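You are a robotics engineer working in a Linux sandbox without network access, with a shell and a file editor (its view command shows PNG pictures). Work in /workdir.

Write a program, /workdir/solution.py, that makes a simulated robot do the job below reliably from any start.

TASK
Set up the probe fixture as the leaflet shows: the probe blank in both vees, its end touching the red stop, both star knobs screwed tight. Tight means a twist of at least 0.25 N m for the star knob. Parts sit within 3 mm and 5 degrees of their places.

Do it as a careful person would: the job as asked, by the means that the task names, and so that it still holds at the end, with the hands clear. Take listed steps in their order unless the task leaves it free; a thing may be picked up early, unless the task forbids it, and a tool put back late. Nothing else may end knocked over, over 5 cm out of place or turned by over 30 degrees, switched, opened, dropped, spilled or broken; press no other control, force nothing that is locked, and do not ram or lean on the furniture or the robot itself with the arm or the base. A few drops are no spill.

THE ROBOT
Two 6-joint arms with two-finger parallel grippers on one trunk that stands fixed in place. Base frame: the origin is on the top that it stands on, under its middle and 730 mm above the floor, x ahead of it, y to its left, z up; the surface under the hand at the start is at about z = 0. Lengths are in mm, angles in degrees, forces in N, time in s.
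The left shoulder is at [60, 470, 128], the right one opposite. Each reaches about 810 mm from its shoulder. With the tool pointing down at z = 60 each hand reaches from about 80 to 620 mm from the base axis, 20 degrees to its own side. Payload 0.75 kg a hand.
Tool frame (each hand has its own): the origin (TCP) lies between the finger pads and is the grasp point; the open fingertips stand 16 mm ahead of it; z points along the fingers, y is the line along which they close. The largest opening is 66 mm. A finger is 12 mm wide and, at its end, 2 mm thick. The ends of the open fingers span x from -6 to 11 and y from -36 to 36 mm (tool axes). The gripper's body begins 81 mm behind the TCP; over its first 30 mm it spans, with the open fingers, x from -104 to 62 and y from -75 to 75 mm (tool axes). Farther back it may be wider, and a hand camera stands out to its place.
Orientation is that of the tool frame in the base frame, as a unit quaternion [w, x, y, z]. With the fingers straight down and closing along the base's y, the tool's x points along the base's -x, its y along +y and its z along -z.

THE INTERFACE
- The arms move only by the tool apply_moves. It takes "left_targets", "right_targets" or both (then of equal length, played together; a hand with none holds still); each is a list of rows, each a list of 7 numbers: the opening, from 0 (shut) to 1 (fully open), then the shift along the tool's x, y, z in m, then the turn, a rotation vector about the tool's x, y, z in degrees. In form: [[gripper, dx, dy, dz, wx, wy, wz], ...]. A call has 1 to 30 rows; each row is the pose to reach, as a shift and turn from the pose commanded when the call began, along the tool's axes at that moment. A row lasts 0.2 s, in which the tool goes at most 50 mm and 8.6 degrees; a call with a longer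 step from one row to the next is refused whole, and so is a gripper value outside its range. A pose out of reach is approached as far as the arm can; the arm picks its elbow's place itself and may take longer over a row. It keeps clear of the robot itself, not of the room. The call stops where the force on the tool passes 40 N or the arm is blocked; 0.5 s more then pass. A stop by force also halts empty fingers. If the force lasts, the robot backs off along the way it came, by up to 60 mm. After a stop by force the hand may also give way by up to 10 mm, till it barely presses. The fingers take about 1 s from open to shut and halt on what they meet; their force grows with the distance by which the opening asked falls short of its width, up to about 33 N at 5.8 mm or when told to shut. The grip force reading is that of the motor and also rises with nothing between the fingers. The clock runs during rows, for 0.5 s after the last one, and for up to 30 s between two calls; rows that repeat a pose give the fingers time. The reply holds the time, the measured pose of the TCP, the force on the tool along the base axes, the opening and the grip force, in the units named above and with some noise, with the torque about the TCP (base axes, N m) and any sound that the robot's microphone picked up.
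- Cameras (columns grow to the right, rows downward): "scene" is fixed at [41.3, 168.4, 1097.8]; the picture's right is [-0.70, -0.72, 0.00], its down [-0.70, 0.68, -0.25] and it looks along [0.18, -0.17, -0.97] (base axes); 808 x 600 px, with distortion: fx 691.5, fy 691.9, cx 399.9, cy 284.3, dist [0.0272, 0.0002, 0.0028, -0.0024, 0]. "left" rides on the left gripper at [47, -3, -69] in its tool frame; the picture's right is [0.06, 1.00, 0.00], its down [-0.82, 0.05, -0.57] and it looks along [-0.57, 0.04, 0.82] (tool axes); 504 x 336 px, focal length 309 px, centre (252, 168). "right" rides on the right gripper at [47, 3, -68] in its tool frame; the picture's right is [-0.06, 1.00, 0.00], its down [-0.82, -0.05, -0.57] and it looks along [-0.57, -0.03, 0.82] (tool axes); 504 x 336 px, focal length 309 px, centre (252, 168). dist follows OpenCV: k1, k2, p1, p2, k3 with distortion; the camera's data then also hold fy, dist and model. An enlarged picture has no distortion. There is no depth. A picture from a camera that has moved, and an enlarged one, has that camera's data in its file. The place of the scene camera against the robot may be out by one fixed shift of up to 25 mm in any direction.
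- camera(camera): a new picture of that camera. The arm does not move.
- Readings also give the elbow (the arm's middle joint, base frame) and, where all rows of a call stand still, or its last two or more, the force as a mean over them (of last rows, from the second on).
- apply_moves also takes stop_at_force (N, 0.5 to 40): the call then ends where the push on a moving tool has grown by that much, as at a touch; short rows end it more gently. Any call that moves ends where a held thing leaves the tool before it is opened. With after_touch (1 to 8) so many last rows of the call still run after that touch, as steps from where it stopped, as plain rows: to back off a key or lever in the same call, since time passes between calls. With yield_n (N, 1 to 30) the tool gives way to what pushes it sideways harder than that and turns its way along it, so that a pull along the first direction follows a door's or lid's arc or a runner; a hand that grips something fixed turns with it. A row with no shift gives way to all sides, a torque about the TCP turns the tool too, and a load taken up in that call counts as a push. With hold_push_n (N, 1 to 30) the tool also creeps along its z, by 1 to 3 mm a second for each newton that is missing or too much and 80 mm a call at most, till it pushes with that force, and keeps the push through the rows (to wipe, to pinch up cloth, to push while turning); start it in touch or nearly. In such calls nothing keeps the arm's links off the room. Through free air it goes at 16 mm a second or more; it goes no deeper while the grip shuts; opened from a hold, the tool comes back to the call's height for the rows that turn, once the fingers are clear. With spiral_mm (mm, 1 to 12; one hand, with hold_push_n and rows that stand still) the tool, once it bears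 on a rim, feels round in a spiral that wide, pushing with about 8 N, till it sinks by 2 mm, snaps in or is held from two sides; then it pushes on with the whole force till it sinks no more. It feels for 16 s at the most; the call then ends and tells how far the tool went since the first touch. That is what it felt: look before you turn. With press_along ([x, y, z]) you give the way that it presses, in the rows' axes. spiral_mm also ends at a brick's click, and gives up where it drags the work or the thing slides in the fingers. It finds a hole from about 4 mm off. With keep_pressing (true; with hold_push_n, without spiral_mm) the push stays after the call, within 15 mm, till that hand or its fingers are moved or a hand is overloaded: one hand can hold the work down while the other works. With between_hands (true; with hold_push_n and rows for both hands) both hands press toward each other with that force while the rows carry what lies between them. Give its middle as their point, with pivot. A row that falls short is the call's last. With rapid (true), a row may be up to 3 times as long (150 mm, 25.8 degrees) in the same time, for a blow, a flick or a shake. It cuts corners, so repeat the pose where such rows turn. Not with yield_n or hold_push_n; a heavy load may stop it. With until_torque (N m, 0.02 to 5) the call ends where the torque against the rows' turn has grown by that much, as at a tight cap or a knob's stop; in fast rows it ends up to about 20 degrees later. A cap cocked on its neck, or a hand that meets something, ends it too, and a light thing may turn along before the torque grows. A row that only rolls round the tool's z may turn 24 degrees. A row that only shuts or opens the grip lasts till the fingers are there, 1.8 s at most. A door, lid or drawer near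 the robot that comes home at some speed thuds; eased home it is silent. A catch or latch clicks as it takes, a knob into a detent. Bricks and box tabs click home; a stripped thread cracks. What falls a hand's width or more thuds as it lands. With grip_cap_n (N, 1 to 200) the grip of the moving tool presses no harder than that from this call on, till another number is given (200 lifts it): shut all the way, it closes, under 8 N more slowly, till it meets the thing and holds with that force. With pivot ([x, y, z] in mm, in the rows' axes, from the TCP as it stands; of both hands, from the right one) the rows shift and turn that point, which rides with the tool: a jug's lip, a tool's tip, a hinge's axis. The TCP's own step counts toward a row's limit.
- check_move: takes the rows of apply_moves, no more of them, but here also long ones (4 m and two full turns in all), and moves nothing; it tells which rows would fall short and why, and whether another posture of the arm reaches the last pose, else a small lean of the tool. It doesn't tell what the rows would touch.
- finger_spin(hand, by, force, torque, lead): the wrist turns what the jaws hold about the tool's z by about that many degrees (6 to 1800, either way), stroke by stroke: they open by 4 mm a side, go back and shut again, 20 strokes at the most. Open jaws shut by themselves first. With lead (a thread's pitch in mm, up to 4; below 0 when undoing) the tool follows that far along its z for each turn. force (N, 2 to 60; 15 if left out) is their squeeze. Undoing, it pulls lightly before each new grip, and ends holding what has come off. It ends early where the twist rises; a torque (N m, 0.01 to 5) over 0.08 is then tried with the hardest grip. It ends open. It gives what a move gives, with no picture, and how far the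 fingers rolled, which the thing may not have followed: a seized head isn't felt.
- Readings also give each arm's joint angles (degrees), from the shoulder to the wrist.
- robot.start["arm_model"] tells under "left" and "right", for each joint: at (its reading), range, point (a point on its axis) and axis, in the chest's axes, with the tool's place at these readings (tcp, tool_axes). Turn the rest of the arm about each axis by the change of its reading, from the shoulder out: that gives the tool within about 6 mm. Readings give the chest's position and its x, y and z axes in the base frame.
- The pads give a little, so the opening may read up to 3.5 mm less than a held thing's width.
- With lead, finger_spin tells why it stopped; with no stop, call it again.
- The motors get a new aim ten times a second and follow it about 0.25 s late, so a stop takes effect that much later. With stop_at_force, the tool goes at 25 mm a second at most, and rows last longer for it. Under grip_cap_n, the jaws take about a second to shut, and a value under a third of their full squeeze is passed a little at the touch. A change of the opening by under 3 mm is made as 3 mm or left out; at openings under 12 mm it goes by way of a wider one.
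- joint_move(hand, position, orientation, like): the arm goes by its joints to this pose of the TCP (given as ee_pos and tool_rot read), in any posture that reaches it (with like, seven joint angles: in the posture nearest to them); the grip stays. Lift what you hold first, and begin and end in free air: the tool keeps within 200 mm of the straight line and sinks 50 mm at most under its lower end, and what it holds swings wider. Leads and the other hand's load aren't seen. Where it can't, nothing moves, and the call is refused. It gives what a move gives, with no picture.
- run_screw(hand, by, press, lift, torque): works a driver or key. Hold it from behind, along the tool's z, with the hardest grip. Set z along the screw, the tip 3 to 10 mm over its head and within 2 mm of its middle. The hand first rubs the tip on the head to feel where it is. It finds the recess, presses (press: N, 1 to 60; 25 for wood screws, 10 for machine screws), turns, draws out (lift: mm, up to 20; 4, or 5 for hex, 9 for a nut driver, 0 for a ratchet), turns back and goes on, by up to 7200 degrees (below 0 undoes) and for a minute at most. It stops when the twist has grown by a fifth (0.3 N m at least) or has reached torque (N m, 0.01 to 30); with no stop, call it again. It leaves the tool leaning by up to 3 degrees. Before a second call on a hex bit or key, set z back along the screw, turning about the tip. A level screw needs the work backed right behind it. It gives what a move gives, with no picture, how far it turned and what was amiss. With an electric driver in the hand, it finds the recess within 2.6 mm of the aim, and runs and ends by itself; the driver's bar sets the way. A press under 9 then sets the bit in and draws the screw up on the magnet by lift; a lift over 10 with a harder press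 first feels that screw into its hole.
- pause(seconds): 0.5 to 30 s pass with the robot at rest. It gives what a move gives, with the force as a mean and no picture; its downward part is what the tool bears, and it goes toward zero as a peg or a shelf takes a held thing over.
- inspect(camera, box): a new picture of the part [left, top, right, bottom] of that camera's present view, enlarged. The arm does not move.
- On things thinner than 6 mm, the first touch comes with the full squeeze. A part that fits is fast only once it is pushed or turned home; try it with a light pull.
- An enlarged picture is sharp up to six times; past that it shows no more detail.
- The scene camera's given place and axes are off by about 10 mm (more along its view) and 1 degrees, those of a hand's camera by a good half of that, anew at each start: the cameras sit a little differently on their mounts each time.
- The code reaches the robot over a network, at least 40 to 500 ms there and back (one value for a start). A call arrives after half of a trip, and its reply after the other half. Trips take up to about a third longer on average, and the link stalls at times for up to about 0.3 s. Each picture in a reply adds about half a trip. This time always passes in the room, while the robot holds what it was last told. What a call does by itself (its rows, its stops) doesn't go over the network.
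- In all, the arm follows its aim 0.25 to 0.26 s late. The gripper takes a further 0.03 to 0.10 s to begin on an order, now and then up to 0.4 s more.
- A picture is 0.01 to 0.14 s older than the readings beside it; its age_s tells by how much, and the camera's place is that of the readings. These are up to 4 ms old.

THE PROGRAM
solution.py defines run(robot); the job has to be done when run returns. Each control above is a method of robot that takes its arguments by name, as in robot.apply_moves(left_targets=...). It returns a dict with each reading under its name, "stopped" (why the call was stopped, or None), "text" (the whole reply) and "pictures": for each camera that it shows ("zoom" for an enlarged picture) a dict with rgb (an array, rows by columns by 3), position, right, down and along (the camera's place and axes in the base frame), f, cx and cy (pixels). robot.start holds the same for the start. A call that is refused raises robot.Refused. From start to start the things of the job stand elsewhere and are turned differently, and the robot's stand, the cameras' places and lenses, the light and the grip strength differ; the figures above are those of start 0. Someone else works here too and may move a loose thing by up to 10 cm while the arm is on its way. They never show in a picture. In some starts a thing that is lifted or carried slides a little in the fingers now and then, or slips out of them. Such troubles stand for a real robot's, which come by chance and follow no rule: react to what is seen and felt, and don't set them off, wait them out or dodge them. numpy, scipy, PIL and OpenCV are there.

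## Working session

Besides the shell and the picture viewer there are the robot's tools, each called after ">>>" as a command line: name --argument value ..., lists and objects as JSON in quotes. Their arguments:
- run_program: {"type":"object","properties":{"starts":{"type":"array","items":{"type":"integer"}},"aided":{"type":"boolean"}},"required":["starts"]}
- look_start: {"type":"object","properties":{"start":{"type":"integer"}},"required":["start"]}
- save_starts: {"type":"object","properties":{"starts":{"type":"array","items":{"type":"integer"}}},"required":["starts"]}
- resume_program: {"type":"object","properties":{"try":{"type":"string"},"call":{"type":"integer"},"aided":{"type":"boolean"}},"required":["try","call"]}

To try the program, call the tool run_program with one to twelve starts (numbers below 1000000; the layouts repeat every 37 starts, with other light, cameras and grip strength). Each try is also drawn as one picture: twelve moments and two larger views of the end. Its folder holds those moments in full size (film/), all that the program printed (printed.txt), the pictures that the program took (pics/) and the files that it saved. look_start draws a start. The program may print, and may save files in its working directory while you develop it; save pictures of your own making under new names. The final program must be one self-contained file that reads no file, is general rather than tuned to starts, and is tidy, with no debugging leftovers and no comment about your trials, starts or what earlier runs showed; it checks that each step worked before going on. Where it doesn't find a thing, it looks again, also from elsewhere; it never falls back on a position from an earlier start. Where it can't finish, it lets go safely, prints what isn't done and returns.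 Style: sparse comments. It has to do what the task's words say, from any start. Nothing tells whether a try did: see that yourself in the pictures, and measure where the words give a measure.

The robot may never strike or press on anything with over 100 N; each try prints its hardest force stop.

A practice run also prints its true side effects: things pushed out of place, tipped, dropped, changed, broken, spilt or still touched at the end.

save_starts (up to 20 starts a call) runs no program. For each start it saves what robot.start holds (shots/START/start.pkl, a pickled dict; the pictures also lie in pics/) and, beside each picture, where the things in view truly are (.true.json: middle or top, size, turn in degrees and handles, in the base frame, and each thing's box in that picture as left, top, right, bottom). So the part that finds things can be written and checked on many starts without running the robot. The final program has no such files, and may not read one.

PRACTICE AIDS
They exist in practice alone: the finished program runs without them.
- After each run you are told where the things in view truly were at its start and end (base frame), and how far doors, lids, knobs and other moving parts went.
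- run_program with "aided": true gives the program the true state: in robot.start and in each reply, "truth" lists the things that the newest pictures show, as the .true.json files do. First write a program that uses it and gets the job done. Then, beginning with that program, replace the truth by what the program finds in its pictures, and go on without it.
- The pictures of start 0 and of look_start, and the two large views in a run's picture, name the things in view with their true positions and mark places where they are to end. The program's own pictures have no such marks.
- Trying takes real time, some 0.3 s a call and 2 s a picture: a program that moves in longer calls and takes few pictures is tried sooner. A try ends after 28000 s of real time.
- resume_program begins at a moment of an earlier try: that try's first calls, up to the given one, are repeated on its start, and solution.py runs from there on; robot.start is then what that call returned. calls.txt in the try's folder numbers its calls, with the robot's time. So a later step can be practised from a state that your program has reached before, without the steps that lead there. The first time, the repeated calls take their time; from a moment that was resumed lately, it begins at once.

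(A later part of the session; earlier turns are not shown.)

```bash
cd /workdir && cat src/e_parts.py src/f_terrain.py
```

```text
FULL_WIDTH = 66.0
FINGERTIP = np.array([3.4, 0.0, 16.0])


def spun(count):
    return [frame(rot([0, 0, 360 * k / count])) for k in range(count)]


def either_end(length):
    return spun(24) + [frame(rot([0, 180, 0]), [0, 0, length]) @ T for T in spun(24)]


def on_plate(x, y, z, R=None):
    return frame(R, [x, y, PLATE_TOP + z])


def both_ways(*angles):
    return sorted({sign * a for a in angles for sign in (-1, 1)})


class Kind:
    """A kind of part.

    likenesses: motions that leave it as it was. rests: turns in which it stays on a flat top, with the risk of leaving it so.
    holds: rows of the point between the pads, the grip's turn, the width there, and depths behind the fingertips.
    entry: the height over its seat at which its point meets its mate. lift: how high the boards may hold it.
    """

    LEANS = both_ways(0, 10, 20, 30, 40, 45, 50, 60, 75, 90, 105, 120, 130, 135, 140, 150, 165, 180)[1:]

    def __init__(self, name, side, colour, shape, likenesses, rests, holds, seats, entry, point=(0, 0, 0), lift=0):
        self.name, self.side, self.colour, self.shape, self.seats, self.entry = name, side, colour, shape, seats, entry
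        self.likenesses, self.point, self.lift = np.array(likenesses), np.array(point, float), lift
        self.round = len(likenesses) > 2
        self.rests, self.risks = [rot(turn) for turn, _ in rests], [risk for _, risk in rests]
        rows = [(frame(rot(turn), at) @ frame(rot([0, 180 - lean, 0])) @ frame(p=[0, 0, depth] - FINGERTIP), width, 0.3 * k, at)
                for at, turn, width, depths in holds for lean in self.LEANS for k, depth in enumerate(depths)]
        self.grasps, self.widths, self.flaws, self.pinches = (np.array(column, float) for column in zip(*rows))

    def lowest(self, T):
        return apply(T, self.shape.corners)[:, 2].min()

    def levelled(self, T):
        """The same place; a round part that lies is spun until its x axis is level."""
        up = T[2, :3]
        if not self.round or abs(up[2]) > 0.995:
            return T
        return T @ frame(rot([0, 0, azimuth(up) - 90]))

    def rested(self, T, floor):
        """The nearest way to rest on a floor, if the pose is that but for the error of measuring."""
        ups = np.array([R[2] @ L[:3, :3] for R in self.rests for L in self.likenesses]) @ self.levelled(T)[:3, :3].T
        up = ups[ups[:, 2].argmax()]
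        if angle_between(up, UP) > min(7, 130 / self.shape.radius):
            return None
        T = nudged(T, np.r_[np.degrees(np.cross(up, UP)), 0, 0, 0], apply(T, self.shape.centre))
        gap = min((self.lowest(T) - floor - lift for lift in (0, self.lift)), key=abs)
        return shifted(T, -gap * UP) if abs(gap) < 2 else T


UPRIGHT, LYING, INVERTED, ON_SIDE = (0, 0, 0), (90, 0, 0), (180, 0, 0), (0, 90, 0)
ACROSS = [(0, 0, 90), (0, 0, -90)]
SPIGOT = [(3.2, 0), (4, 0.8), (4, 12)]
STUDS, STUD_TOP, STRAP_SEAT, THREAD_START = [(-50, 17), (50, 17)], 52.0, 23.3, 46.0
WASHER_SEAT, KNOB_SEAT = STRAP_SEAT + 11, STRAP_SEAT + 15

PIN = Kind("dowel pin", "left", is_polished, turned([(3.2, 0), (3.95, 0.8), (3.95, 29.2), (3.2, 30)]), either_end(30),
           [(UPRIGHT, 0.5), (LYING, 2)], [((0, 0, 23), UPRIGHT, 8, (4, 2, 0.5, -0.7))],
           [on_plate(x, y, -14) for x, y in HOLES[:4]], 14)
VEE = Kind("vee block", "left", is_steel,
           block(28.1, [(-26, 22), (-3.45, 22), (0, 18.5), (3.45, 22), (26, 22)], [(-17, 5.05), (17, 5.05)]), spun(2),
           [(UPRIGHT, 0), (ON_SIDE, 0), (LYING, 0.5), (INVERTED, 0)],
           [((0, 0, 13), turn, 28, (5, 2)) for turn in ACROSS] + [((0, 0, 13), UPRIGHT, 52, (5, 2))],
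           [on_plate(x, -25, 0) for x in (-50, 50)], 16)
SETTER = Kind("height setter", "right", is_brass, turned([*SPIGOT, (12, 12), (12, 26.7), (6.9, 26.7), (6.9, 34.4)]), spun(24),
              [(UPRIGHT, 1.5), (LYING, 2), (INVERTED, 0)], [((0, 0, 21), UPRIGHT, 24, (4, 2))], [on_plate(*HOLES[4], -12)], 12)
STOP = Kind("end stop", "right", is_red, turned([*SPIGOT, (9.95, 12), (9.95, 42.9), (8.8, 44)]), spun(24),
            [(UPRIGHT, 1.5), (LYING, 2), (INVERTED, 0)], [((0, 0, 30), UPRIGHT, 20, (6, 4, 2))], [on_plate(*HOLES[5], -12)], 12)
POST = Kind("heel post", "right", is_black, turned([*SPIGOT, (7.9, 12), (7.9, 35.3), (2.95, 35.3), (2.95, 42.5), (2.2, 43.3)]), spun(24),
            [(UPRIGHT, 1.5), (LYING, 2)], [((0, 0, 25), UPRIGHT, 16, (6, 4, 2))], [on_plate(x, y, -12) for x, y in HOLES[6:]], 12)
BLANK = Kind("probe blank", "left", is_polished, turned([(2, 0), (2, 199)]), either_end(199),
             [(LYING, 2)], [((0, 0, 99.5), UPRIGHT, 4, (4, 1.2))],
             [on_plate(HOLES[5][0] - 10 - 199, -25, 21.3, rot(ON_SIDE))], 3, (0, 0, 99.5), lift=20)
STRAP = Kind("strap clamp", "right", is_blue, block(21.8, [(-44.9, 4.4), (-23, 11), (44.9, 11)], [(4, 4.4), (35.7, 3.8)]), spun(1),
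             [(UPRIGHT, 0), (INVERTED, 0), (ON_SIDE, 0), ((0, -90, 0), 0), ((-90, 0, 0), 2)],
             [((0, 4, 6), turn, 22, (3, 1)) for turn in ACROSS] + [((0, 0, 5.5), (turn, 0, 0), 11, (3,)) for turn in (-90, 90)],
             [on_plate(x, y - 4, STRAP_SEAT) for x, y in STUDS], STUD_TOP - STRAP_SEAT, (0, 4, 0))
WASHER = Kind("washer", "right", is_steel, turned([(10.8, 0), (10.8, 4)], [(4.6, 4)]), spun(24),
              [(UPRIGHT, 0)], [((0, 0, 2), UPRIGHT, 22, (3, 1.2, 0))],
              [on_plate(x, y, WASHER_SEAT) for x, y in STUDS], STUD_TOP - WASHER_SEAT, lift=8)
KNOB = Kind("star knob", "right", is_black,
            turned([(8.9, 0), (8.9, 9.5), (14, 9.5, 0.9), (19.9, 12.7, 2.2), (19.9, 22.6, 2.2), (16.4, 25, 1.5)], [(6.6, 25), (4.7, 25), (4.7, 0), (8.8, 0)], 7),
            spun(24), [(UPRIGHT, 0), ((45, 0, 0), 1), (LYING, 4), (INVERTED, 0)], [((0, 0, 18), UPRIGHT, 40, (6, 3))],
            [on_plate(x, y, THREAD_START) for x, y in STUDS], STUD_TOP - THREAD_START)
STEPS = [PIN, VEE, SETTER, STOP, POST, BLANK, STRAP, WASHER, KNOB]
RINGED = STRAP, WASHER, KNOB


class Part:
    def __init__(self, kind, T, score=0.0, evidence=0.0):
        self.kind, self.T, self.score, self.evidence = kind, T, score, evidence
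        self.seat, self.views, self.banned, self.handled = None, [], [], False

    @property
    def centre(self):
        return apply(self.T, self.kind.shape.centre)


def slab(x, y, length, width, height):
    return block(length, [(-width / 2, height), (width / 2, height)]), frame(p=[x, y, 0])


FURNISHINGS = {
    "left": [slab(-70, 0, 26, 180, 17), slab(-117, 0, 13, 86, 9.2), slab(80, -55, 26, 9, 32), slab(80, 55, 26, 9, 32)],
    "right": [slab(90, 0, 26, 180, 23), slab(-117, 0, 13, 86, 9.2), slab(14.5, -30, 7, 7, 17), slab(5, -89, 7, 7, 17),
              slab(-78, -60, 12, 12, 17), slab(-78, -100, 12, 12, 17)],
    "plate": [slab(0, 0, 260, 130, PLATE_TOP)] + [(turned([(4, 0), (4, STUD_TOP - 1), (3, STUD_TOP)]), on_plate(x, y, 0)) for x, y in STUDS]}
LEAFLET = block(430, [(0, 2), (132, 285), (150, 285)])
ARM_FOOT, ARM_COLUMN, POLE = turned([(102, 0), (102, 20)]), turned([(62, 0), (62, 130)]), turned([(50, 0), (50, 40), (25, 40), (25, 400)])


class Terrain:
    """Heights of all that stands on the table, on a grid; floor holds those of the flat tops alone."""

    CELL, CORNER, SIZE = 2.0, np.array([-160.0, -700.0]), (480, 700)

    def __init__(self, marks, things):
        self.floor = np.zeros(self.SIZE, np.float32)
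        for mark in marks:
            self.floor[mark.covers(self.grid())] = mark.top
        self.height, self.fixed, self.grown = self.floor.copy(), things, {}
        for shape, T in things:
            self.add(shape, T)

    @classmethod
    def grid(cls):
        xy = (np.indices(cls.SIZE).transpose(1, 2, 0) + 0.5) * cls.CELL + cls.CORNER
        return np.concatenate([xy, np.zeros((*cls.SIZE, 1))], -1)

    def cells(self, X):
        ij = np.clip(((X[..., :2] - self.CORNER) / self.CELL).astype(int), 0, np.array(self.SIZE) - 1)
        return ij[..., 0], ij[..., 1]

    def add(self, shape, T):
        X = apply(T, shape.skin)
        for d in ((-0.7, -0.7, 0), (-0.7, 0.7, 0), (0.7, -0.7, 0), (0.7, 0.7, 0)):
            np.maximum.at(self.height, self.cells(X + d), X[:, 2].astype(np.float32))

    def with_parts(self, parts):
        other = copy.copy(self)
        other.height, other.grown = self.height.copy(), {}
        for part in parts:
            other.add(part.kind.shape, part.T)
        return other

    def under(self, X, margin=0):
        """The greatest height within a margin round each point."""
        if margin not in self.grown:
            size = 2 * round(margin / self.CELL) + 1
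            self.grown[margin] = cv2.dilate(self.height, cv2.getStructuringElement(cv2.MORPH_ELLIPSE, (size, size)))
        return self.grown[margin][self.cells(X)]

    def hides(self, eye, X):
        way = (eye - X) / np.linalg.norm(eye - X, axis=1, keepdims=True)
        P = X + np.r_[1.2, 3:80:3][:, None, None] * way
        return (P[..., 2] < self.under(P) - 0.5).any(0)

    def plain(self, view):
        """Where a picture shows none of the big fixed things."""
        if view.plain is None:
            mask = np.ones(view.hidden.shape, np.uint8)
            for X in [apply(T, shape.skin[::1 + len(shape.skin) // 1500]) for shape, T in self.fixed if shape.radius > 30]:
                X = X[(X - view.eye) @ view.T[:3, 2] > 15]
                if len(X):
                    cv2.fillConvexPoly(mask, cv2.convexHull(np.round(view.project(X)).astype(np.int32)), 0)
            view.plain = cv2.erode(mask, np.ones((7, 7), np.uint8))
        return view.plain


def ground_map(views, colour):
    """For each cell of the table, the share of the pictures that show that colour there."""
    X = Terrain.grid()
    total, seen = np.zeros((2, *Terrain.SIZE), np.float32)
    for view in views:
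        near = np.linalg.norm(X - view.eye, axis=-1) < 520
        uv = view.project(X[near])
        clear, t = view.clear(uv), view.tones(uv)
        total[near] += clear * colour(t) * (t[:, 0] > 3.5)
        seen[near] += clear
    return total / (seen + 0.3)


def find_leaflet(terrain, paper, mat):
    """The pose of the leaflet, from its white lower margin."""
    ys = np.arange(-210, 211, 10)
    inside = [(5, y, 0) for y in ys]
    outside = [(-5, y, 0) for y in ys] + [(x, y, 0) for x in (4, 8, 12, 16) for y in (-222, 222)]
    places = np.stack(np.meshgrid(np.arange(420, 620, 2), np.arange(-180, 180, 4), 0), -1).reshape(-1, 3)
    best, evidence = (-np.inf,), paper - mat
    for turn in range(-10, 11):
        a, b = (evidence[terrain.cells(places[:, None] + X @ rot([0, 0, turn]).T)].sum(1) for X in (inside, outside))
        best = max(best, ((a - b).max(), (a - b).argmax(), turn))
    return frame(rot([0, 0, best[2] - 90]), places[best[1]])


def turns(v):
    return Rotation.from_rotvec(v, degrees=True).as_matrix().astype(np.float32)


def spaced(p, score, gap, count):
    """Indices of the best points that keep a gap between them."""
    order, keep = np.argsort(-score), []
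    while len(order) and len(keep) < count:
        keep.append(order[0])
        order = order[np.linalg.norm(p[order] - p[order[0]], axis=1) > gap]
    return np.array(keep, int)


class Search:
    """Looks for parts of one kind in some pictures. A guess is a rotation and the place of the part's middle.

    The part's colour counts only by the share doubt where a fixed thing may have given it.
    """

    def __init__(self, kind, views, terrain=None, doubt=1.0):
        self.kind, self.shape, self.views, self.terrain = kind, kind.shape, views, terrain
        self.colours = [kind.colour(tones(view.rgb) - view.rig.mat).astype(np.float32) for view in views]
        if doubt < 1:
            self.colours = [np.where(terrain.plain(view), c, doubt * c) for view, c in zip(views, self.colours)]
        self.random = np.random.default_rng(int(views[-1].rgb.sum()))

    def rate(self, R, p, tolerance):
        """How well each guess meets the pictures' edges, and how well their colours."""
        edges, hue, seen, topped = np.zeros((4, len(p)), np.float32)
        middle, n = self.shape.centre.astype(np.float32), self.shape.sketches.shape[1] // 2
        crowns = self.shape.crowns[(R[:, 2] @ SIDES.T).argmax(1)]
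        for view, colour in zip(self.views, self.colours):
            d, axes = (view.eye - p).astype(np.float32), view.T[:3, :3].astype(np.float32)
            height, width = view.hidden.shape
            off = np.abs(view.project(p) - view.centre) - self.shape.radius * view.f / 200
            i = np.flatnonzero((off < view.centre).all(1) & ((d * d).sum(1) < 400 ** 2))
            side = ((d[i, None] @ R[i])[:, 0] @ SIDES.T).argmax(1)
            c = (np.concatenate([self.shape.sketches[side], crowns[i]], 1) - middle) @ (R[i].transpose(0, 2, 1) @ axes) - (d[i] @ axes)[:, None]
            scale = view.f / np.maximum(c[..., 2], 1)
            u, v = (c[..., k] * scale + np.float32(view.centre[k] + 0.5) for k in (0, 1))
            way = np.round(np.arctan2(u[:, n:2 * n] - u[:, :n], v[:, :n] - v[:, n:2 * n]) * (8 / np.pi)).astype(int) % 8
            at = np.clip(v, 0, height - 1).astype(int) * width + np.clip(u, 0, width - 1).astype(int)
            clear = (view.hidden.ravel()[at] == 0) & (u > 1) & (u < width - 1) & (v > 1) & (v < height - 1)
            gap = view.edge_gaps().ravel()[way * (height * width) + at[:, :n]] / np.minimum(8 * np.hypot(1.3, tolerance * scale[:, :1]), 255)
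            edges[i] += (np.maximum(1 - gap * gap, 0) * clear[:, :n]).mean(1)
            seen[i] += clear[:, :n].mean(1)
            hue[i] += (colour.ravel()[at[:, 2 * n:]] * clear[:, 2 * n:]).mean(1)
            topped[i] += clear[:, 2 * n:].mean(1)
        return edges / (seen + 0.7), hue / (topped + 0.5)

    def merit(self, R, p, tolerance):
        if len(p) > 2000:
            return np.concatenate([self.merit(R[k:k + 2000], p[k:k + 2000], tolerance) for k in range(0, len(p), 2000)])
        edges, hue = self.rate(R, p, tolerance)
        if self.terrain is None:
            return edges
        X = self.shape.extremes @ R.transpose(0, 2, 1) + p[:, None]
        sunk = ramp((self.terrain.floor[self.terrain.cells(X)] - X[..., 2]).max(1), 1.5, 5) * (np.abs(R[:, 2, 2]) < 0.99)
        sunk = np.maximum(sunk, ramp(X[..., 2].min(1), -1, -3))
        buried = ramp(self.terrain.under(p) - p[:, 2], -1.5, 1) * ((R[:, 2, 2] < 0.97) | (self.kind not in RINGED))
        return edges + 0.6 * hue - 0.5 * buried - 0.2 * sunk

    def guesses(self, ground, count):
        """Guesses in all ways of resting, wherever the pictures agree on the part's colour."""
        found = []
        ground = ground + UP * self.terrain.floor[self.terrain.cells(ground)][:, None]
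        feet = np.concatenate([ground + UP * lift for lift in {0, self.kind.lift}])
        for k, rest in enumerate(self.kind.rests):
            z = (self.shape.corners - self.shape.centre) @ rest[2]
            own, seen = np.zeros((2, len(feet)))
            for view, colour in zip(self.views, self.colours):
                uv = view.project(feet + UP * (np.ptp(z) - 1))
                clear = view.clear(uv)
                own, seen = own + clear * remap(colour, uv), seen + clear
            weight = np.maximum(own / (seen + 0.7) - 0.2, 0) ** 3 + 1e-6 * (seen > 0) + 1e-10
            n = count // (2 + k)
            tilt = self.random.normal(0, min(14, 600 / self.shape.radius), (n, 3)) * [1, 1, 0] * (self.random.random((n, 1)) < 0.35)
            p = feet[evenly(weight, n)] + self.random.normal(0, 1, (n, 3)) * [1, 1, 0] + UP * (0.15 * np.linalg.norm(tilt, axis=1)[:, None] - z.min())
            yaw, spin = (turns(self.random.uniform(0, most, (n, 1)) * UP) for most in (360, 360 * self.kind.round))
            found.append((turns(tilt) @ yaw @ rest.astype(np.float32) @ spin, p))
        return joined(found)

    def refine(self, R, p, keep, freedom=np.ones(6)):
        """Breeds the best guesses toward the pictures."""
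        def marks(R, p):
            return np.hstack([p, 4 * R[:, 2, 2:], 3 * R[:, :2, 1] * (self.kind is STRAP)])

        best = spaced(marks(R, p), self.merit(R, p, 4), 5, keep)
        for tolerance, share in ((3.5, 1), (3, 0.75), (2.4, 0.6), (1.8, 0.5), (1.3, 0.4), (1, 0.35), (0.7, 0.3)):
            n, brood = len(best), 40
            d = (self.random.random((n * brood, 6)) < 0.5) * self.random.normal(0, 0.6 * tolerance, (n * brood, 6)) * freedom
            d[::brood] = 0
            R, p = turns(d[:, :3] * 57 / self.shape.radius) @ R[best].repeat(brood, 0), p[best].repeat(brood, 0) + d[:, 3:]
            merit = self.merit(R, p, tolerance)
            best = merit.reshape(n, brood).argmax(1) + brood * np.arange(n)
            best = best[spaced(marks(R[best], p[best]), merit[best], 4, max(1, int(keep * share)))]
        return [frame(r, c - r @ self.shape.centre) for r, c in zip(Rotation.from_matrix(R[best]).as_matrix(), p[best])]

    def as_guesses(self, poses):
        poses = np.reshape(poses, (-1, 4, 4))
        return poses[:, :3, :3].astype(np.float32), poses[:, :3, :3] @ self.shape.centre + poses[:, :3, 3]

    def near(self, T):
        return [view for view in self.views if np.linalg.norm(view.eye - apply(T, self.shape.centre)) < 400]

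    def judged(self, T):
        """A part with that pose, scored from 0 to 1 by how sure it is."""
        X = apply(T, self.shape.skin[evenly(np.linalg.norm(self.shape.area, axis=1), 300)])
        floating = ramp((X[:, 2] - self.terrain.under(X, 4)).min(), 3, 6)
        sunk = ramp(np.mean(X[:, 2] < self.terrain.under(X) - 1.5), 0.12, 0.3) * (abs(T[2, 2]) < 0.99)
        hue = self.rate(*self.as_guesses(T), 0.5)[1][0]
        share, length = support(self.shape, T, self.near(T), self.terrain.hides)
        score = share * ramp(hue, -0.15, 0.55) * (1 - 0.5 * max(floating, sunk))
        return Part(self.kind, T, score, (score - 0.3) * length)

    def polished(self, T):
        T = fitted(self.kind, T, self.near(T), self.terrain, (2.5, 1.5, 1))
        if self.kind is BLANK:
            slid = np.array([shifted(T, T[:3, 2] * d) for d in np.arange(-120, 120, 1.5)])
            T = fitted(self.kind, slid[self.merit(*self.as_guesses(slid), 1.2).argmax()], self.near(T), self.terrain, (3, 1.5, 1))
        return self.judged(T)

    def find(self, ground, count, seeds=()):
        """Likely parts over some points of the table, best first."""
        parts = [self.polished(T) for T in self.refine(*joined([self.guesses(ground, count), self.as_guesses(seeds)]), int(count ** 0.5 / 2.5))]
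        best = spaced(np.array([part.centre for part in parts]), np.array([part.evidence for part in parts]), max(8, 0.6 * self.shape.radius), 10)
        return sorted((parts[k] for k in best), key=lambda part: -part.score)


def fitted(kind, T, views, terrain, reaches=(2, 1.2, 0.8, 0.6)):
    """The pose of a part on the table, set flat on what it rests on where the pictures allow."""
    T = fit_pose(kind.shape, T, views, reaches, information(5, 5, 8, 3, 3, 3), terrain.hides)
    flat = kind.rested(T, terrain.floor[terrain.cells(apply(T, kind.shape.centre))])
    if flat is None:
        return T
    flat = fit_pose(kind.shape, flat, views, reaches[-2:], information(0.02, 0.02, 8, 3, 3, 0.3), terrain.hides)
    return flat if support(kind.shape, flat, views, terrain.hides)[0] > 0.85 * support(kind.shape, T, views, terrain.hides)[0] else T
```

```bash
cd /workdir && cat src/i_scene.py src/dev.py build.py ed.py logs.py fits.py
```

```text
SURVEY = [(480, 140, 180, -10), (480, 160, -170, -25), (260, 100, 150, -10), (260, 460, -120, -10), (420, 460, -90, -10), (460, 450, -60, -10),
          (140, 260, -90, -25), (180, 420, 0, -10), (140, 140, 0, -10), (340, 140, 30, -10), (300, 20, 0, -10), (420, 260, 60, -10),
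          (460, 300, 90, -10), (260, -20, 90, -25), (180, 140, 90, -10), (380, 380, 150, -10)]
EASIEST_FIRST = [VEE, BLANK, PIN, STOP, SETTER, STRAP, KNOB, POST, WASHER]
LIKELY, SURE = 0.3, 0.42


class Unfinished(Exception):
    """The job cannot be brought to its end."""


class Scene:
    """What the arms have seen of the table, and the ways to see more."""

    def __init__(self, robot):
        self.arms = [Arm(robot, side) for side in ("left", "right")]
        self.calibration = Calibration([arm.rig for arm in self.arms])
        self.boards, self.plate, self.parts, self.busy = [], None, [], None
        self.random = np.random.default_rng(0)
        self.leaflets = [frame(rot([0, 0, -90]), [455, y, 0]) for y in (-110, 150)]
        self.rebuild()

    def rebuild(self):
        marks = self.boards + [self.plate] * bool(self.plate)
        things = [(shape, mark.T @ T) for mark in marks for shape, T in FURNISHINGS[mark.name]] + [(LEAFLET, T) for T in self.leaflets]
        things += [(shape, frame(p=arm.chain.shoulder * [1, 1, 0])) for arm in self.arms for shape in (ARM_FOOT, ARM_COLUMN)]
        self.bare = Terrain(marks, things + [(POLE, frame())])

    def terrain(self, without=None):
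        carried = [arm.held.part for arm in self.arms if arm.held]
        return self.bare.with_parts(part for part in self.parts if part is not without and part not in carried and part.score >= SURE)

    def travel(self, arm, T, rest=2):
        """Moves over the things; the other arm makes room first."""
        if self.busy not in (None, arm):
            self.park(self.busy)
        self.busy = arm
        arm.follow(route(arm, self.terrain(), T), rest=rest)

    def park(self, arm):
        self.busy = None
        arm.follow(route(arm, self.terrain(), frame(tool_axes(0), [320, 430 * arm.sign, 220])), rest=0)

    def sweep(self, arm, scatter=0):
        """Pictures of an arm's half of the table."""
        views, arm.grip = [], 1.0
        for x, y, yaw, lean in SURVEY:
            dx, dy, turn = self.random.uniform(-scatter, scatter, 3)
            T = frame(tool_axes(yaw * arm.sign + turn, lean), [min(x + dx, 480), min(y + dy, 460) * arm.sign, 195])
            if np.isfinite(posture_cost(arm, T)):
                with contextlib.suppress(Mishap):
                    self.travel(arm, T)
                    views.append(arm.look())
        return views

    def circle(self, arm, point, distance, count, span=None, taken=()):
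        """Pictures of a point from several sides."""
        views = []
        if not arm.held:
            arm.grip = 1.0
        for T in viewpoints(arm, self.terrain(), point, distance, count, taken):
            self.travel(arm, T)
            views.append(arm.look(point, span) if span else arm.look())
        if not views:
            raise Mishap("no place was found to look from")
        return views

    def nearest_arm(self, point):
        reach = [abs(np.linalg.norm((point - arm.chain.shoulder)[:2]) - 300) - 150 * (arm is self.busy) for arm in self.arms]
        return self.arms[int(np.argmin(reach))]

    def find_board(self, arm):
        for scatter in (0, 25, 25):
            views = self.sweep(arm, scatter)
            learn_mat_colour(views)
            board = Landmark(arm.side, BOARD_HALF, BOARD_TOP, is_wood)
            board.search(views, (200, 500), sorted((150 * arm.sign, 450 * arm.sign)), range(-24, 25, 3))
            self.calibration.settle(views, (40, 25, 14, 8, 4, 3), [board])
            log('board', board.place, board.agreement(views))  #D
            if board.agreement(views) > 0.5:
                self.boards.append(board)
                return views
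            self.calibration.forget(views)
            arm.rig.set_errors(0 * arm.rig.errors)
        raise Unfinished(f"the {arm.side} board of parts was not found")

    def find_plate(self, views):
        """Finds the plate anew; what is fitted to it moves along."""
        old, plate, terrain = self.plate, plate_mark(), self.terrain()
        if old is None:
            plate.search(views, (150, 470), (-200, 220), range(0, 180, 4))
        else:
            plate.search(views, old.place[0] + [-120, 120], old.place[1] + [-120, 120], old.place[2] + np.arange(-60, 61, 4))
        self.calibration.settle(views, (20, 10, 6), [plate])
        if old is None:
            shades = []
            for _ in range(2):
                plate.place[2] += 180
                holes = apply(plate.T, np.c_[HOLES, np.full(len(HOLES), PLATE_TOP - 1)])
                shades.append(np.mean(np.concatenate([view.tones(view.project(holes))[view.clear(view.project(holes)), 0] for view in views])))
            plate.place[2] += 180 * (shades[0] < shades[1])
        self.calibration.settle(views, (4, 3, 2), [plate])
        log('plate', plate.place, plate.agreement(views))  #D
        if plate.agreement(views) < 0.4:
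            self.calibration.sightings = {key: seen for key, seen in self.calibration.sightings.items() if key[1] is not plate}
            return False
        for part in self.parts:
            if part.seat is not None:
                part.T = plate.T @ inv(old.T) @ part.T
        self.plate = plate
        self.rebuild()
        return True

    def check_plate(self, arm, view):
        """Ties the arm to the plate by one more picture; tells whether the plate was where it had been."""
        cover = self.terrain().hides
        log('  plate agreement %.2f' % self.plate.agreement([view], cover))  #D
        if self.plate.agreement([view], cover) > 0.45:
            self.calibration.measure([view], 2, [self.plate], cover)
            self.calibration.solve(0.5, 1)
            return True
        for distance in (230, 290):
            views = self.circle(arm, self.plate.T[:3, 3] + PLATE_TOP * UP, distance, 4)
            if self.plate.agreement(views, cover) > 0.6:
                self.calibration.settle(views + [view], (4, 2), [self.plate], cover)
                return False
            if self.find_plate(views):
                return False
        raise Unfinished("the plate was lost from sight")

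    def find_fingers(self, arm):
        for point in [self.plate.T[:3, 3]] + [board.T[:3, 3] for board in self.boards if board.name == arm.side] * 2:
            views = self.circle(arm, point + PLATE_TOP * UP, 190, 3)
            self.calibration.settle(views, (4, 2), self.boards + [self.plate], self.terrain().hides)
            shots = views[-1:]
            for width in (36, 10):
                arm.open_to(width)
                arm.send([arm.aim])
                shots.append(arm.look())
            misfit = arm.rig.locate_fingers(shots + [arm.look(apply(arm.pose, FINGERTIP), 30)])
            log('fingers', misfit, (arm.rig.bracket @ inv(arm.rig.mount))[:3, 3])  #D
            if misfit < 0.7:
                return views
        raise Unfinished(f"the {arm.side} camera did not show its fingers clearly")

    def survey(self):
        for arm in self.arms[::-1]:
            arm.rebase()
            self.park(arm)
        sweeps = {arm.side: self.find_board(arm) for arm in self.arms}
        views = sweeps["left"] + sweeps["right"]
        for arm in self.arms:
            if self.find_plate(views):
                break
            views += self.sweep(arm, 25)
        if not self.plate:
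            raise Unfinished("the plate was not found")
        self.calibration.settle(views, (3, 2), self.boards + [self.plate])
        self.mat = ground_map(views, is_mat)
        self.leaflets = [find_leaflet(self.bare, ground_map(views, is_paper), self.mat)]
        self.rebuild()
        for arm in self.arms[::-1]:
            self.find_fingers(arm)
        for view in views:
            view.refresh()
        X = self.bare.grid()
        for kind in EASIEST_FIRST:
            half = (X[..., 1] * (1 if kind.side == "left" else -1) > 30) & (self.mat < 0.85) & (self.bare.floor < PLATE_TOP)
            self.spot(kind, sweeps[kind.side], X[half], len(kind.seats))
        for view in views:
            view.gaps = view.plain = None

    def spot(self, kind, views, ground, count):
        """Notes the parts of a kind that some wide pictures suggest."""
        ground = ground[(ground[:, 0] > 50) & (ground[:, 0] < 610) & (np.abs(ground[:, 1]) < 530)]
        found = Search(kind, views, self.terrain(), 0.35).find(ground, 14000)
        known = [part.centre for part in self.parts if part.score >= SURE]
        found = [part for part in found if part.score > LIKELY / 2 and all(np.linalg.norm(part.centre - c) > 7 for c in known)][:count + 2]
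        log('spot', kind.name, [(part.centre.round().tolist(), round(angle_between(part.T[:3, 2], UP)), round(part.score, 2), truth_gap(self, part)) for part in found])  #D
        for part in found[count:]:
            part.score = min(part.score, SURE - 0.01)
        self.parts += found

    def around(self, point, radius):
        X = self.bare.grid()
        return X[np.linalg.norm((X - point)[..., :2], axis=-1) < radius]

    def examine(self, part):
        """Looks closely at a part; tells whether it is there, and if so leaves it measured."""
        kind, arm = part.kind, self.nearest_arm(part.centre)
        points = apply(part.T, [(0, 0, 25), (0, 0, 174)]) if kind is BLANK else [part.centre]
        views = [view for point in points for view in self.circle(arm, point, 150, 2, min(2 * kind.shape.radius + 40, 120))]
        for more in (True, False):
            search = Search(kind, views, self.terrain(part))
            best = max(search.find(self.around(part.centre, 16), 4000, [part.T]), key=lambda found: found.evidence)
            best = search.judged(fitted(kind, best.T, views, search.terrain))
            log('examine', kind.name, best.centre, 'moved', best.centre - part.centre, 'tilt %.0f score %.2f' % (angle_between(best.T[:3, 2], UP), best.score), truth_gap(self, best))  #D
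            note('fit', kind=kind.name, T=best.T, cams=[view.T for view in views])  #D
            if not more or best.score < LIKELY / 2 or best.score > 0.55 and best.T[2, 2] > 0.999:
                break
            views += self.circle(arm, best.centre, 140, 1, min(2 * kind.shape.radius + 30, 120), views)
        if best.score >= SURE:
            part.T, part.score, part.views = best.T, best.score, views
        return best.score >= SURE

    def locate(self, kind):
        """A loose part of a kind, measured; the search widens from where one was last seen to the whole table."""
        sweeps = sorted(self.arms, key=lambda arm: arm.side != kind.side) * 2
        for _ in range(30):
            loose = [part for part in self.parts if part.kind is kind and part.seat is None]
            if loose:
                part = max(loose, key=lambda part: part.score + bool(part.views) + part.handled)
                if part.views or self.examine(part):
                    return part
                self.parts.remove(part)
                if part.score >= SURE:
                    views = self.circle(self.nearest_arm(part.centre), part.centre, 250, 5)
                    self.spot(kind, views, self.around(part.centre, 135), 1)
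            elif sweeps:
                self.spot(kind, self.sweep(sweeps.pop(0), 25), self.bare.grid().reshape(-1, 3), 1)
            else:
                break
        raise Unfinished(f"a {kind.name} was not found")
import pickle as _pk, sys as _sys
np.set_printoptions(suppress=True,linewidth=250,precision=2)
_R=None
class Rec:
    def __init__(s, robot):
        global _R; _R=s
        s.r=robot; s.start=robot.start; s.Refused=robot.Refused; s.n=0; s.t=0; s.truth={}; s.mis=[]
        s.f=open('log.pkl','wb'); s.txt=open('log.txt','w'); s.put('start',{},robot.start)
    def put(s,name,kw,r):
        s.t=r.get('time_s',s.t)
        for t in r.get('truth',[]): s.truth[t['name'],tuple(t['centre'])]=(s.n,t)
        d={k:v for k,v in r.items() if k not in('pictures','truth')}
        d['pictures']={c:{a:(cv2.imencode('.png',b)[1] if a=='rgb' else b) for a,b in p.items()} for c,p in r.get('pictures',{}).items()}
        _pk.dump((s.n,name,kw,d),s.f); s.f.flush()
        if r.get('sound') or 'sound' in r.get('text',''): log('SOUND',[l for l in r['text'].split('\n') if 'sound' in l])
    def __getattr__(s,name):
        def call(**kw):
            s.n+=1
            r=getattr(s.r,name)(**kw); s.put(name,kw,r); return r
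        return call
def note(name,**kw):
    if _R: _pk.dump((_R.n,'note:'+name,kw,{}),_R.f)
def log(*a):
    if not _R: return print(*a)
    print('%d|%.0f'%(_R.n,_R.t),*a,file=_R.txt,flush=True)
    if a[0]=='MISHAP': _R.mis.append('%d %s'%(_R.n,str(a[1])[:60]))
def snap(arm,point,kind,T): pass
def truth_gap(scene,part):
    pl=[t for n,t in _R.truth.values() if t['name']=='tooling plate'] if _R else []
    if not pl: return ''
    G=scene.plate.T@inv(frame(rot([0,0,pl[-1]['yaw']]),[*pl[-1]['centre'][:2],0]))
    d=[np.linalg.norm(apply(G,t['centre'])-part.centre) for n,t in _R.truth.values() if part.kind.name.split()[-1] in t['name']]
    return 'T%.0f'%min(d or [999])
def finish():
    import resource
    print('t %.0f cpu %.0f MB %d'%(_R.t,time.process_time(),resource.getrusage(0).ru_maxrss/1024),_R.mis[:6])
import glob,sys
parts=[open(f).read() for f in sorted(glob.glob('/workdir/src/[a-k]_*.py'))]
s=''.join(parts)
if 'final' in sys.argv: s=''.join(l for l in s.splitlines(True) if not l.rstrip().endswith('#D'))
else: s+='\n'+open('/workdir/src/dev.py').read()
compile(s,'solution.py','exec'); open('/workdir/solution.py','w').write(s); print(s.count('\n'),'lines')
def sub(f,a,b,n=1):
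    f='/workdir/src/'+f; s=open(f).read(); assert s.count(a)>=1,(f,a); assert n==0 or s.count(a)==1,('many',f,a); open(f,'w').write(s.replace(a,b))
import pickle,cv2,glob
def load(run,decode=True):
    d=sorted(glob.glob(f'/workdir/runs/{run}*'),key=len)[0]
    out=[]
    with open(d+'/log.pkl','rb') as f:
        while True:
            try: e=pickle.load(f)
            except Exception: break
            if decode:
                for p in e[3].get('pictures',{}).values(): p['rgb']=cv2.imdecode(p['rgb'],cv2.IMREAD_UNCHANGED)
            out.append(e)
    return out
"""offline access to the dumped fits"""
import pickle,glob,zlib,types,sys
from logs import load
from mont import mont
exec(open('/workdir/solution.py').read())
KINDS={k.name:k for k in STEPS}
def records(run):
    d=sorted(glob.glob(f'/workdir/runs/{run}*'),key=len)[0]; L=load(run,False)
    pics={n:list(r['pictures'].values())[0] for n,name,kw,r in L if name in('inspect','camera')}
    recs=[kw|dict(n=n) for n,name,kw,r in L if name=='note:fit' and 'views' in kw]
    if not recs:
        with open(d+'/fits.pkl','rb') as f:
            while True:
                try: recs.append(pickle.load(f))
                except EOFError: break
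    for r in recs: r['pics']=pics; r['run']=run
    return recs
def opened(r):
    views=[]
    for v in r['views']:
        p=r['pics'][v['n']]; rgb=cv2.imdecode(p['rgb'],-1)
        rig=types.SimpleNamespace(mat=v['mat'],given_mount=np.eye(4),chain=types.SimpleNamespace(inverse=lambda T:None))
        keep=View.refresh; View.refresh=lambda s:None
        x=View(rig,dict(p,rgb=rgb),0); View.refresh=keep
        x.set_pose(v['T']); x.hidden=np.unpackbits(v['hidden']).reshape(336,504); x.raw=rgb; x.n=v['n']; views.append(x)
    t=Terrain.__new__(Terrain); t.grown={}; t.fixed=[]
    t.height,t.floor=(np.frombuffer(zlib.decompress(r[k]),np.float32).reshape(Terrain.SIZE).copy() for k in('height','floor'))
    return KINDS[r['kind']],views,t
def draw(view,shape,T,text='',col=(0,255,255),im=None):
    im=np.ascontiguousarray(view.raw[...,:3]).copy() if im is None else im
    if shape is not None:
        X,span,_=shape.edges(apply(inv(T),view.eye))
        for u in view.project(apply(T,X)): cv2.circle(im,tuple(np.round(u*16).astype(int).tolist()),14,col,-1,16,4)
    return cv2.putText(im,text,(4,16),0,.55,(255,255,0),1)
if __name__=='__main__':
    a=sys.argv[1:]; sc=.85; cols=3
    while a[0].startswith('--'):
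        k,v=a.pop(0)[2:].split('='); sc,cols=(float(v),cols) if k=='s' else (sc,int(v))
    ims=[]
    for item in a:
        if '_' in item: R=records(item); continue
        n=int(item)
        if n<0: ims.append(cv2.putText(cv2.imdecode(R[0]['pics'][-n]['rgb'],-1)[...,:3].copy(),str(-n),(4,16),0,.55,(255,255,0),1))
        for r in R:
            if r['n']==n:
                kind,views,t=opened(r)
                ims+=[draw(v,kind.shape,r['T'],'%s %d/%d'%(r['run'][9:],v.n,n)) for v in (views[-1:] if r['where']=='reach_for' else views)]
    mont(ims,cols,'/workdir/tmp/m.png',sc)
```

```bash
cd /workdir && cat an_move3.py && ls runs
```

```text
import sys
from logs import load
exec(open('solution.py').read())
for run in sys.argv[1:]:
    L=load(run,False); start=L[0][3]
    for s in ('left','right'):
        rows=[];last=None
        for n,name,kw,r in L:
            if name=='note:move' and kw['side']==s:
                if last is not None and kw['free']: rows.append((kw['q']-kw['aim'],kw['way'],np.r_[0,kw['load'],0],np.abs(kw['target']-last),kw['held'] in('vee block','strap clamp')))
                last=kw['q']
        lag,way,ld,dq,h=map(np.array,zip(*rows)); out=''
        for j in range(6):
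            m=(way[:,j]!=0)&(dq[:,j]>0.5)
            A=np.c_[np.ones(m.sum()),-way[m,j]]
            if j==1: A=np.c_[A,ld[m,j]-5,-way[m,j]*(ld[m,j]-5),h[m]]
            if j==4: A=np.c_[A,ld[m,j]]
            x=np.linalg.lstsq(A,lag[m,j],rcond=None)[0]
            out+=' | %s %.2f'%(x,1.48*np.median(np.abs(lag[m,j]-A@x)))
        print(run[4:],s[0],out)
002_start1
004_start7
005_start7
006_start20
006_start3
006_start34
006_start7
007_start0
007_start1
007_start11
007_start14
007_start16
007_start20
007_start28
007_start32
007_start34
007_start36
007_start4
007_start9
008_start18
008_start26
009_start18
009_start25
009_start7
010_start18
010_start7
011_start7
012_start18
012_start7
013_start7
014_start7
```

```bash
cd /workdir && grep -E "plan|MISHAP|seated|spin|gap|pushed|tighten|SOUND| in " runs/012_start7/log.txt | cut -c1-210
```

```text
100|198 plan dowel pin left cost 0.0 tilts 0 0  [233.71  30.43   8.  ]
118|219   in 0 [-0.04 -0.8  -1.8 ] [0.2, -3.1, 1.1]
125|229   seated dowel pin [-0.07  0.15 -0.21] tilt 0.3 [0.84 0.76 0.47 0.28 0.32 0.84]
129|235 plan dowel pin left cost 0.0 tilts 0 0  [226.4   63.61   8.  ]
147|257   in 0 [ 0.11 -0.92  0.2 ] [0.6, -2.0, 2.1]
154|269   seated dowel pin [ 0.04  0.15 -0.03] tilt 0.0 [0.81 0.79 0.45 0.31 0.28 0.81]
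158|278 plan dowel pin left cost 0.0 tilts 0 0  [331.4   51.97   8.  ]
176|302   in 0 [ 0.27 -0.85 -1.35] [-0.6, -2.6, 1.4]
183|312   seated dowel pin [0.07 0.16 0.09] tilt 0.1 [0.85 0.76 0.47 0.27 0.3  0.85]
187|319 plan dowel pin left cost 0.0 tilts 0 0  [324.07  85.16   8.  ]
205|342   in 0 [ 0.   -1.11  0.64] [0.7, -2.1, 2.0]
212|353   seated dowel pin [0.12 0.15 0.34] tilt 0.3 [0.84 0.83 0.47 0.31 0.33 0.84]
216|361 plan vee block left cost 0.0 tilts 0 0  [230.08  46.99  22.  ]
234|383   in 0 [0.14 0.05 0.5 ] [0.8, -1.4, -0.4]
242|395   seated vee block [-0.06  0.75  0.57] tilt 0.1 [0.82 0.81 0.32 0.19 0.12 0.82]
246|403 plan vee block left cost 0.0 tilts 0 0  [327.72  68.56  22.  ]
268|432   in 0 [ 0.42 -0.75  0.02] [0.0, -0.3, 0.6]
275|443   seated vee block [0.09 0.53 0.6 ] tilt 0.3 [0.87 0.87 0.53 0.21 0.13 0.87]
280|456 plan height setter right cost 0.2 tilts 0 0  [164.5   88.83  10.  ]
301|484   in 0 [1.25 0.5  1.94] [0.8, 3.3, 1.9]
310|498   seated height setter [0.39 0.13 0.99] tilt 0.3 [0.85 0.85 0.74 0.43 0.41 0.85]
314|508 plan end stop right cost 1.1 tilts 20 20  [386.6   81.57  10.  ]
336|534   in 0 [0.43 0.52 2.92] [3.1, 7.6, 0.9]
345|546   in 1 [ 0.68 -0.25  0.2 ] [0.3, 0.3, 1.7]
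354|560   seated end stop [ 0.11 -0.02  0.25] tilt 0.4 [0.89 0.88 0.67 0.55 0.53 0.89]
358|566 plan heel post right cost 0.7 tilts 10 10  [214.3  118.26  10.  ]
378|594   in 0 [ 0.21  0.09 -1.12] [0.2, 2.4, 1.6]
384|604   seated heel post [ 0.26  0.33 -0.03] tilt 0.3 [0.89 0.87 0.66 0.57 0.52 0.89]
388|612 plan heel post right cost 2.2 tilts 30 30  [311.95 139.82  10.  ]
406|639   in 0 [-0.41 -0.1  -1.12] [2.1, 4.0, 2.1]
412|650   seated heel post [ 0.52  0.68 -0.15] tilt 0.5 [0.88 0.8  0.72 0.63 0.52 0.88]
423|673 plan probe blank left cost 0.1 tilts 0 0  [178.58  35.59  43.3 ]
441|698   in 0 [-0.27  0.33  0.99] [-0.3, 0.0, 8.1]
443|700   pushed -5.84957426695917 [-5.47 -2.36  0.62] [-6.5, 3.4, 1.2]
448|708   seated probe blank [-0.75  0.14 -0.27] tilt 0.5 [0.67 0.55 0.67]
452|714 gap [[ 0.3   0.31  0.23  0.24  0.2   0.32]
457|726 plan strap clamp right cost 0.5 tilts 10 10  [221.84  84.07  45.3 ]
458|726 MISHAP the strap clamp is out of reach that way
463|734 plan strap clamp right cost 0.7 tilts 10 10  [221.84  84.07  45.3 ]
478|747 MISHAP the strap clamp cannot be put down as it is held
493|769 plan strap clamp right cost 0.5 tilts 10 10  [221.84  84.07  45.3 ]
494|769 MISHAP the strap clamp is out of reach that way
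499|777 plan strap clamp left cost 0.5 tilts 10 10  [221.84  84.07  45.3 ]
500|777 MISHAP the strap clamp is out of reach that way
505|785 plan strap clamp right cost 6.6 tilts 10 10  [221.84  84.07  45.3 ]
506|785 MISHAP the strap clamp is out of reach that way
511|792 plan strap clamp left cost 6.6 tilts 10 10  [221.84  84.07  45.3 ]
512|792 MISHAP the strap clamp is out of reach that way
517|800 plan strap clamp right cost 3.7 tilts 0 0 relay [361. -49.   0.]
540|838 plan strap clamp left cost 0.5 tilts 10 10  [221.84  84.07  45.3 ]
541|838 MISHAP the strap clamp is out of reach that way
546|847 plan strap clamp right cost 0.5 tilts 10 10  [221.84  84.07  45.3 ]
564|868   in 0 [0.26 0.54 3.71] [1.8, 6.4, -0.3]
571|876   in 1 [0.8  0.67 3.26] [-2.2, -6.2, 5.5]
578|884   in 2 [-0.46 -0.03  0.72] [0.4, 4.4, 0.1]
586|896   seated strap clamp [0.94 0.64 0.31] tilt 0.5 [0.88 0.35 0.33 0.79 0.87 0.87]
590|903 plan strap clamp right cost 2.5 tilts 30 30  [319.47 105.65  45.3 ]
612|931   in 0 [ 0.64 -0.13 -2.08] [-0.3, -0.6, -0.3]
620|942   seated strap clamp [0.52 0.52 0.21] tilt 0.2 [0.78 0.35 0.36 0.83 0.36 0.83]
624|952 plan washer right cost 1.0 tilts 10 10  [220.96  88.    56.3 ]
635|964 MISHAP the right arm was stopped: stopped in row 4 (right hand): the held thing left the tool; the commanded pose is now the measured one
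641|973 plan washer right cost 1.0 tilts 10 10  [220.96  88.    56.3 ]
663|1002   in 0 [-0.1  -0.29 -1.74] [1.3, 0.4, 1.5]
670|1013   seated washer [ 0.13 -0.09  0.06] tilt 0.6 [0.8  0.72 0.64 0.59 0.43 0.8 ]
674|1021 plan washer right cost 5.4 tilts 20 20  [318.62 109.57  56.3 ]
692|1044   in 0 [-0.05 -0.5  -2.28] [3.9, 8.5, 0.3]
708|1066   seated washer [ 0.16 -0.04  0.73] tilt 0.6 [0.82 0.65 0.85 0.59 0.47 0.82]
714|1079 plan star knob right cost 17.2 tilts 40 50 relay [293.5  -48.29  19.45]
729|1098 MISHAP the star knob cannot be put down as it is held
746|1131 plan star knob left cost 6.4 tilts 15 18 relay [131.48 181.71   7.6 ]
747|1131 MISHAP the star knob is out of reach that way
754|1150 plan star knob right cost 6.6 tilts 15 18 relay [ 121.48 -188.29    7.6 ]
755|1150 MISHAP the star knob is out of reach that way
762|1169 plan star knob right cost 7.0 tilts 0 33 relay [270.52 -49.71   7.6 ]
788|1215 plan star knob left cost 2.4 tilts 25 40  [220.98  88.01  68.  ]
789|1215 MISHAP the star knob is out of reach that way
796|1227 plan star knob right cost 1.7 tilts 27 30  [220.98  88.01  68.  ]
818|1257   in 0 [-0.08  0.96  4.3 ] [-0.4, -2.4, 6.8]
827|1269   in 1 [-0.54  1.61  4.12] [-0.8, -1.5, 7.7]
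832|1275   in 2 [0.86 0.84 3.95] [-0.5, -0.4, 6.9]
836|1281   in 3 [ 0.4  -0.91  2.58] [-0.6, -4.0, 7.0]
843|1290   in 4 [-0.13 -0.07  3.32] [-0.5, -1.2, 6.0]
849|1298   in 5 [ 0.1  -0.29  1.38] [0.2, 0.8, 1.7]
855|1308   seated star knob [0.12 0.37 0.41] tilt 1.1 [0.72 0.67 0.58 0.55 0.57 0.51]
855|1308 tighten left 0.0003595008970660169 [-67.41  14.55  96.59   0.1   67.11  -2.18]
867|1392   spin None [ 3.83 -5.96 -3.16] [-66.69  15.26  95.96  -1.16  67.3  145.91] 5.9
868|1468   spin None [  1.86  -2.29 -25.16] [-66.78  16.59  98.52  -1.54  63.09  51.73] 65.9
869|1481   spin the twist at the wrist rose to the torque asked for [  0.43  -5.16 -25.25] [-66.64  16.6   98.54  -2.58  62.56  55.52] 8.9, 0.0, 110.7, -3.7, 86.5, 8.4]
875|1489   seated star knob [-0.02  0.03  1.77] tilt 0.6 [0.75 0.74 0.74 0.52 0.67 0.47]
875|1489 tighten left 0.0003587807682823926 [-67.4   15.01  97.21   0.1   66.03  -2.18]
884|1531   spin the twist at the wrist rose to the torque asked for [ 1.78 -2.94  1.01] [-67.78  15.77  95.65   0.42  67.68  62.01] 9, 0.0, 110.7, -3.7, 86.5, 8.4]
890|1539   seated star knob [ 0.28 -0.1   0.41] tilt 0.6 [0.68 0.65 0.54 0.51 0.51 0.46]
897|1556 plan star knob right cost 2.0 tilts 30 30  [318.63 109.58  68.  ]
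917|1583   in 0 [ 0.61 -0.32  0.92] [-0.8, -2.4, 8.7]
933|1605   seated star knob [0.51 0.39 0.82] tilt 0.3 [0.57 0.6  0.66 0.69 0.48 0.66]
933|1605 tighten left 0.000356494848914662 [-54.52  19.76  88.61   0.09  69.86  -2.17]
945|1690   spin None [ 3.06 -4.95 -1.75] [-54.61  20.33  87.81   0.02  70.56 142.63] 5.8
946|1755   spin None [ 1.8  -3.77 -4.41] [-54.67  20.6   87.92   0.14  70.82 149.52] 65.8
947|1792   spin the twist at the wrist rose to the torque asked for [ 0.23 -1.83 -5.02] [-54.53  21.12  87.25  -0.14  70.91  -1.76] 4, 0.0, 111.4, -3.7, 86.7, 8.9]
953|1800   seated star knob [-0.28 -0.08 -0.01] tilt 0.8 [0.71 0.63 0.6  0.5  0.52 0.71]
```

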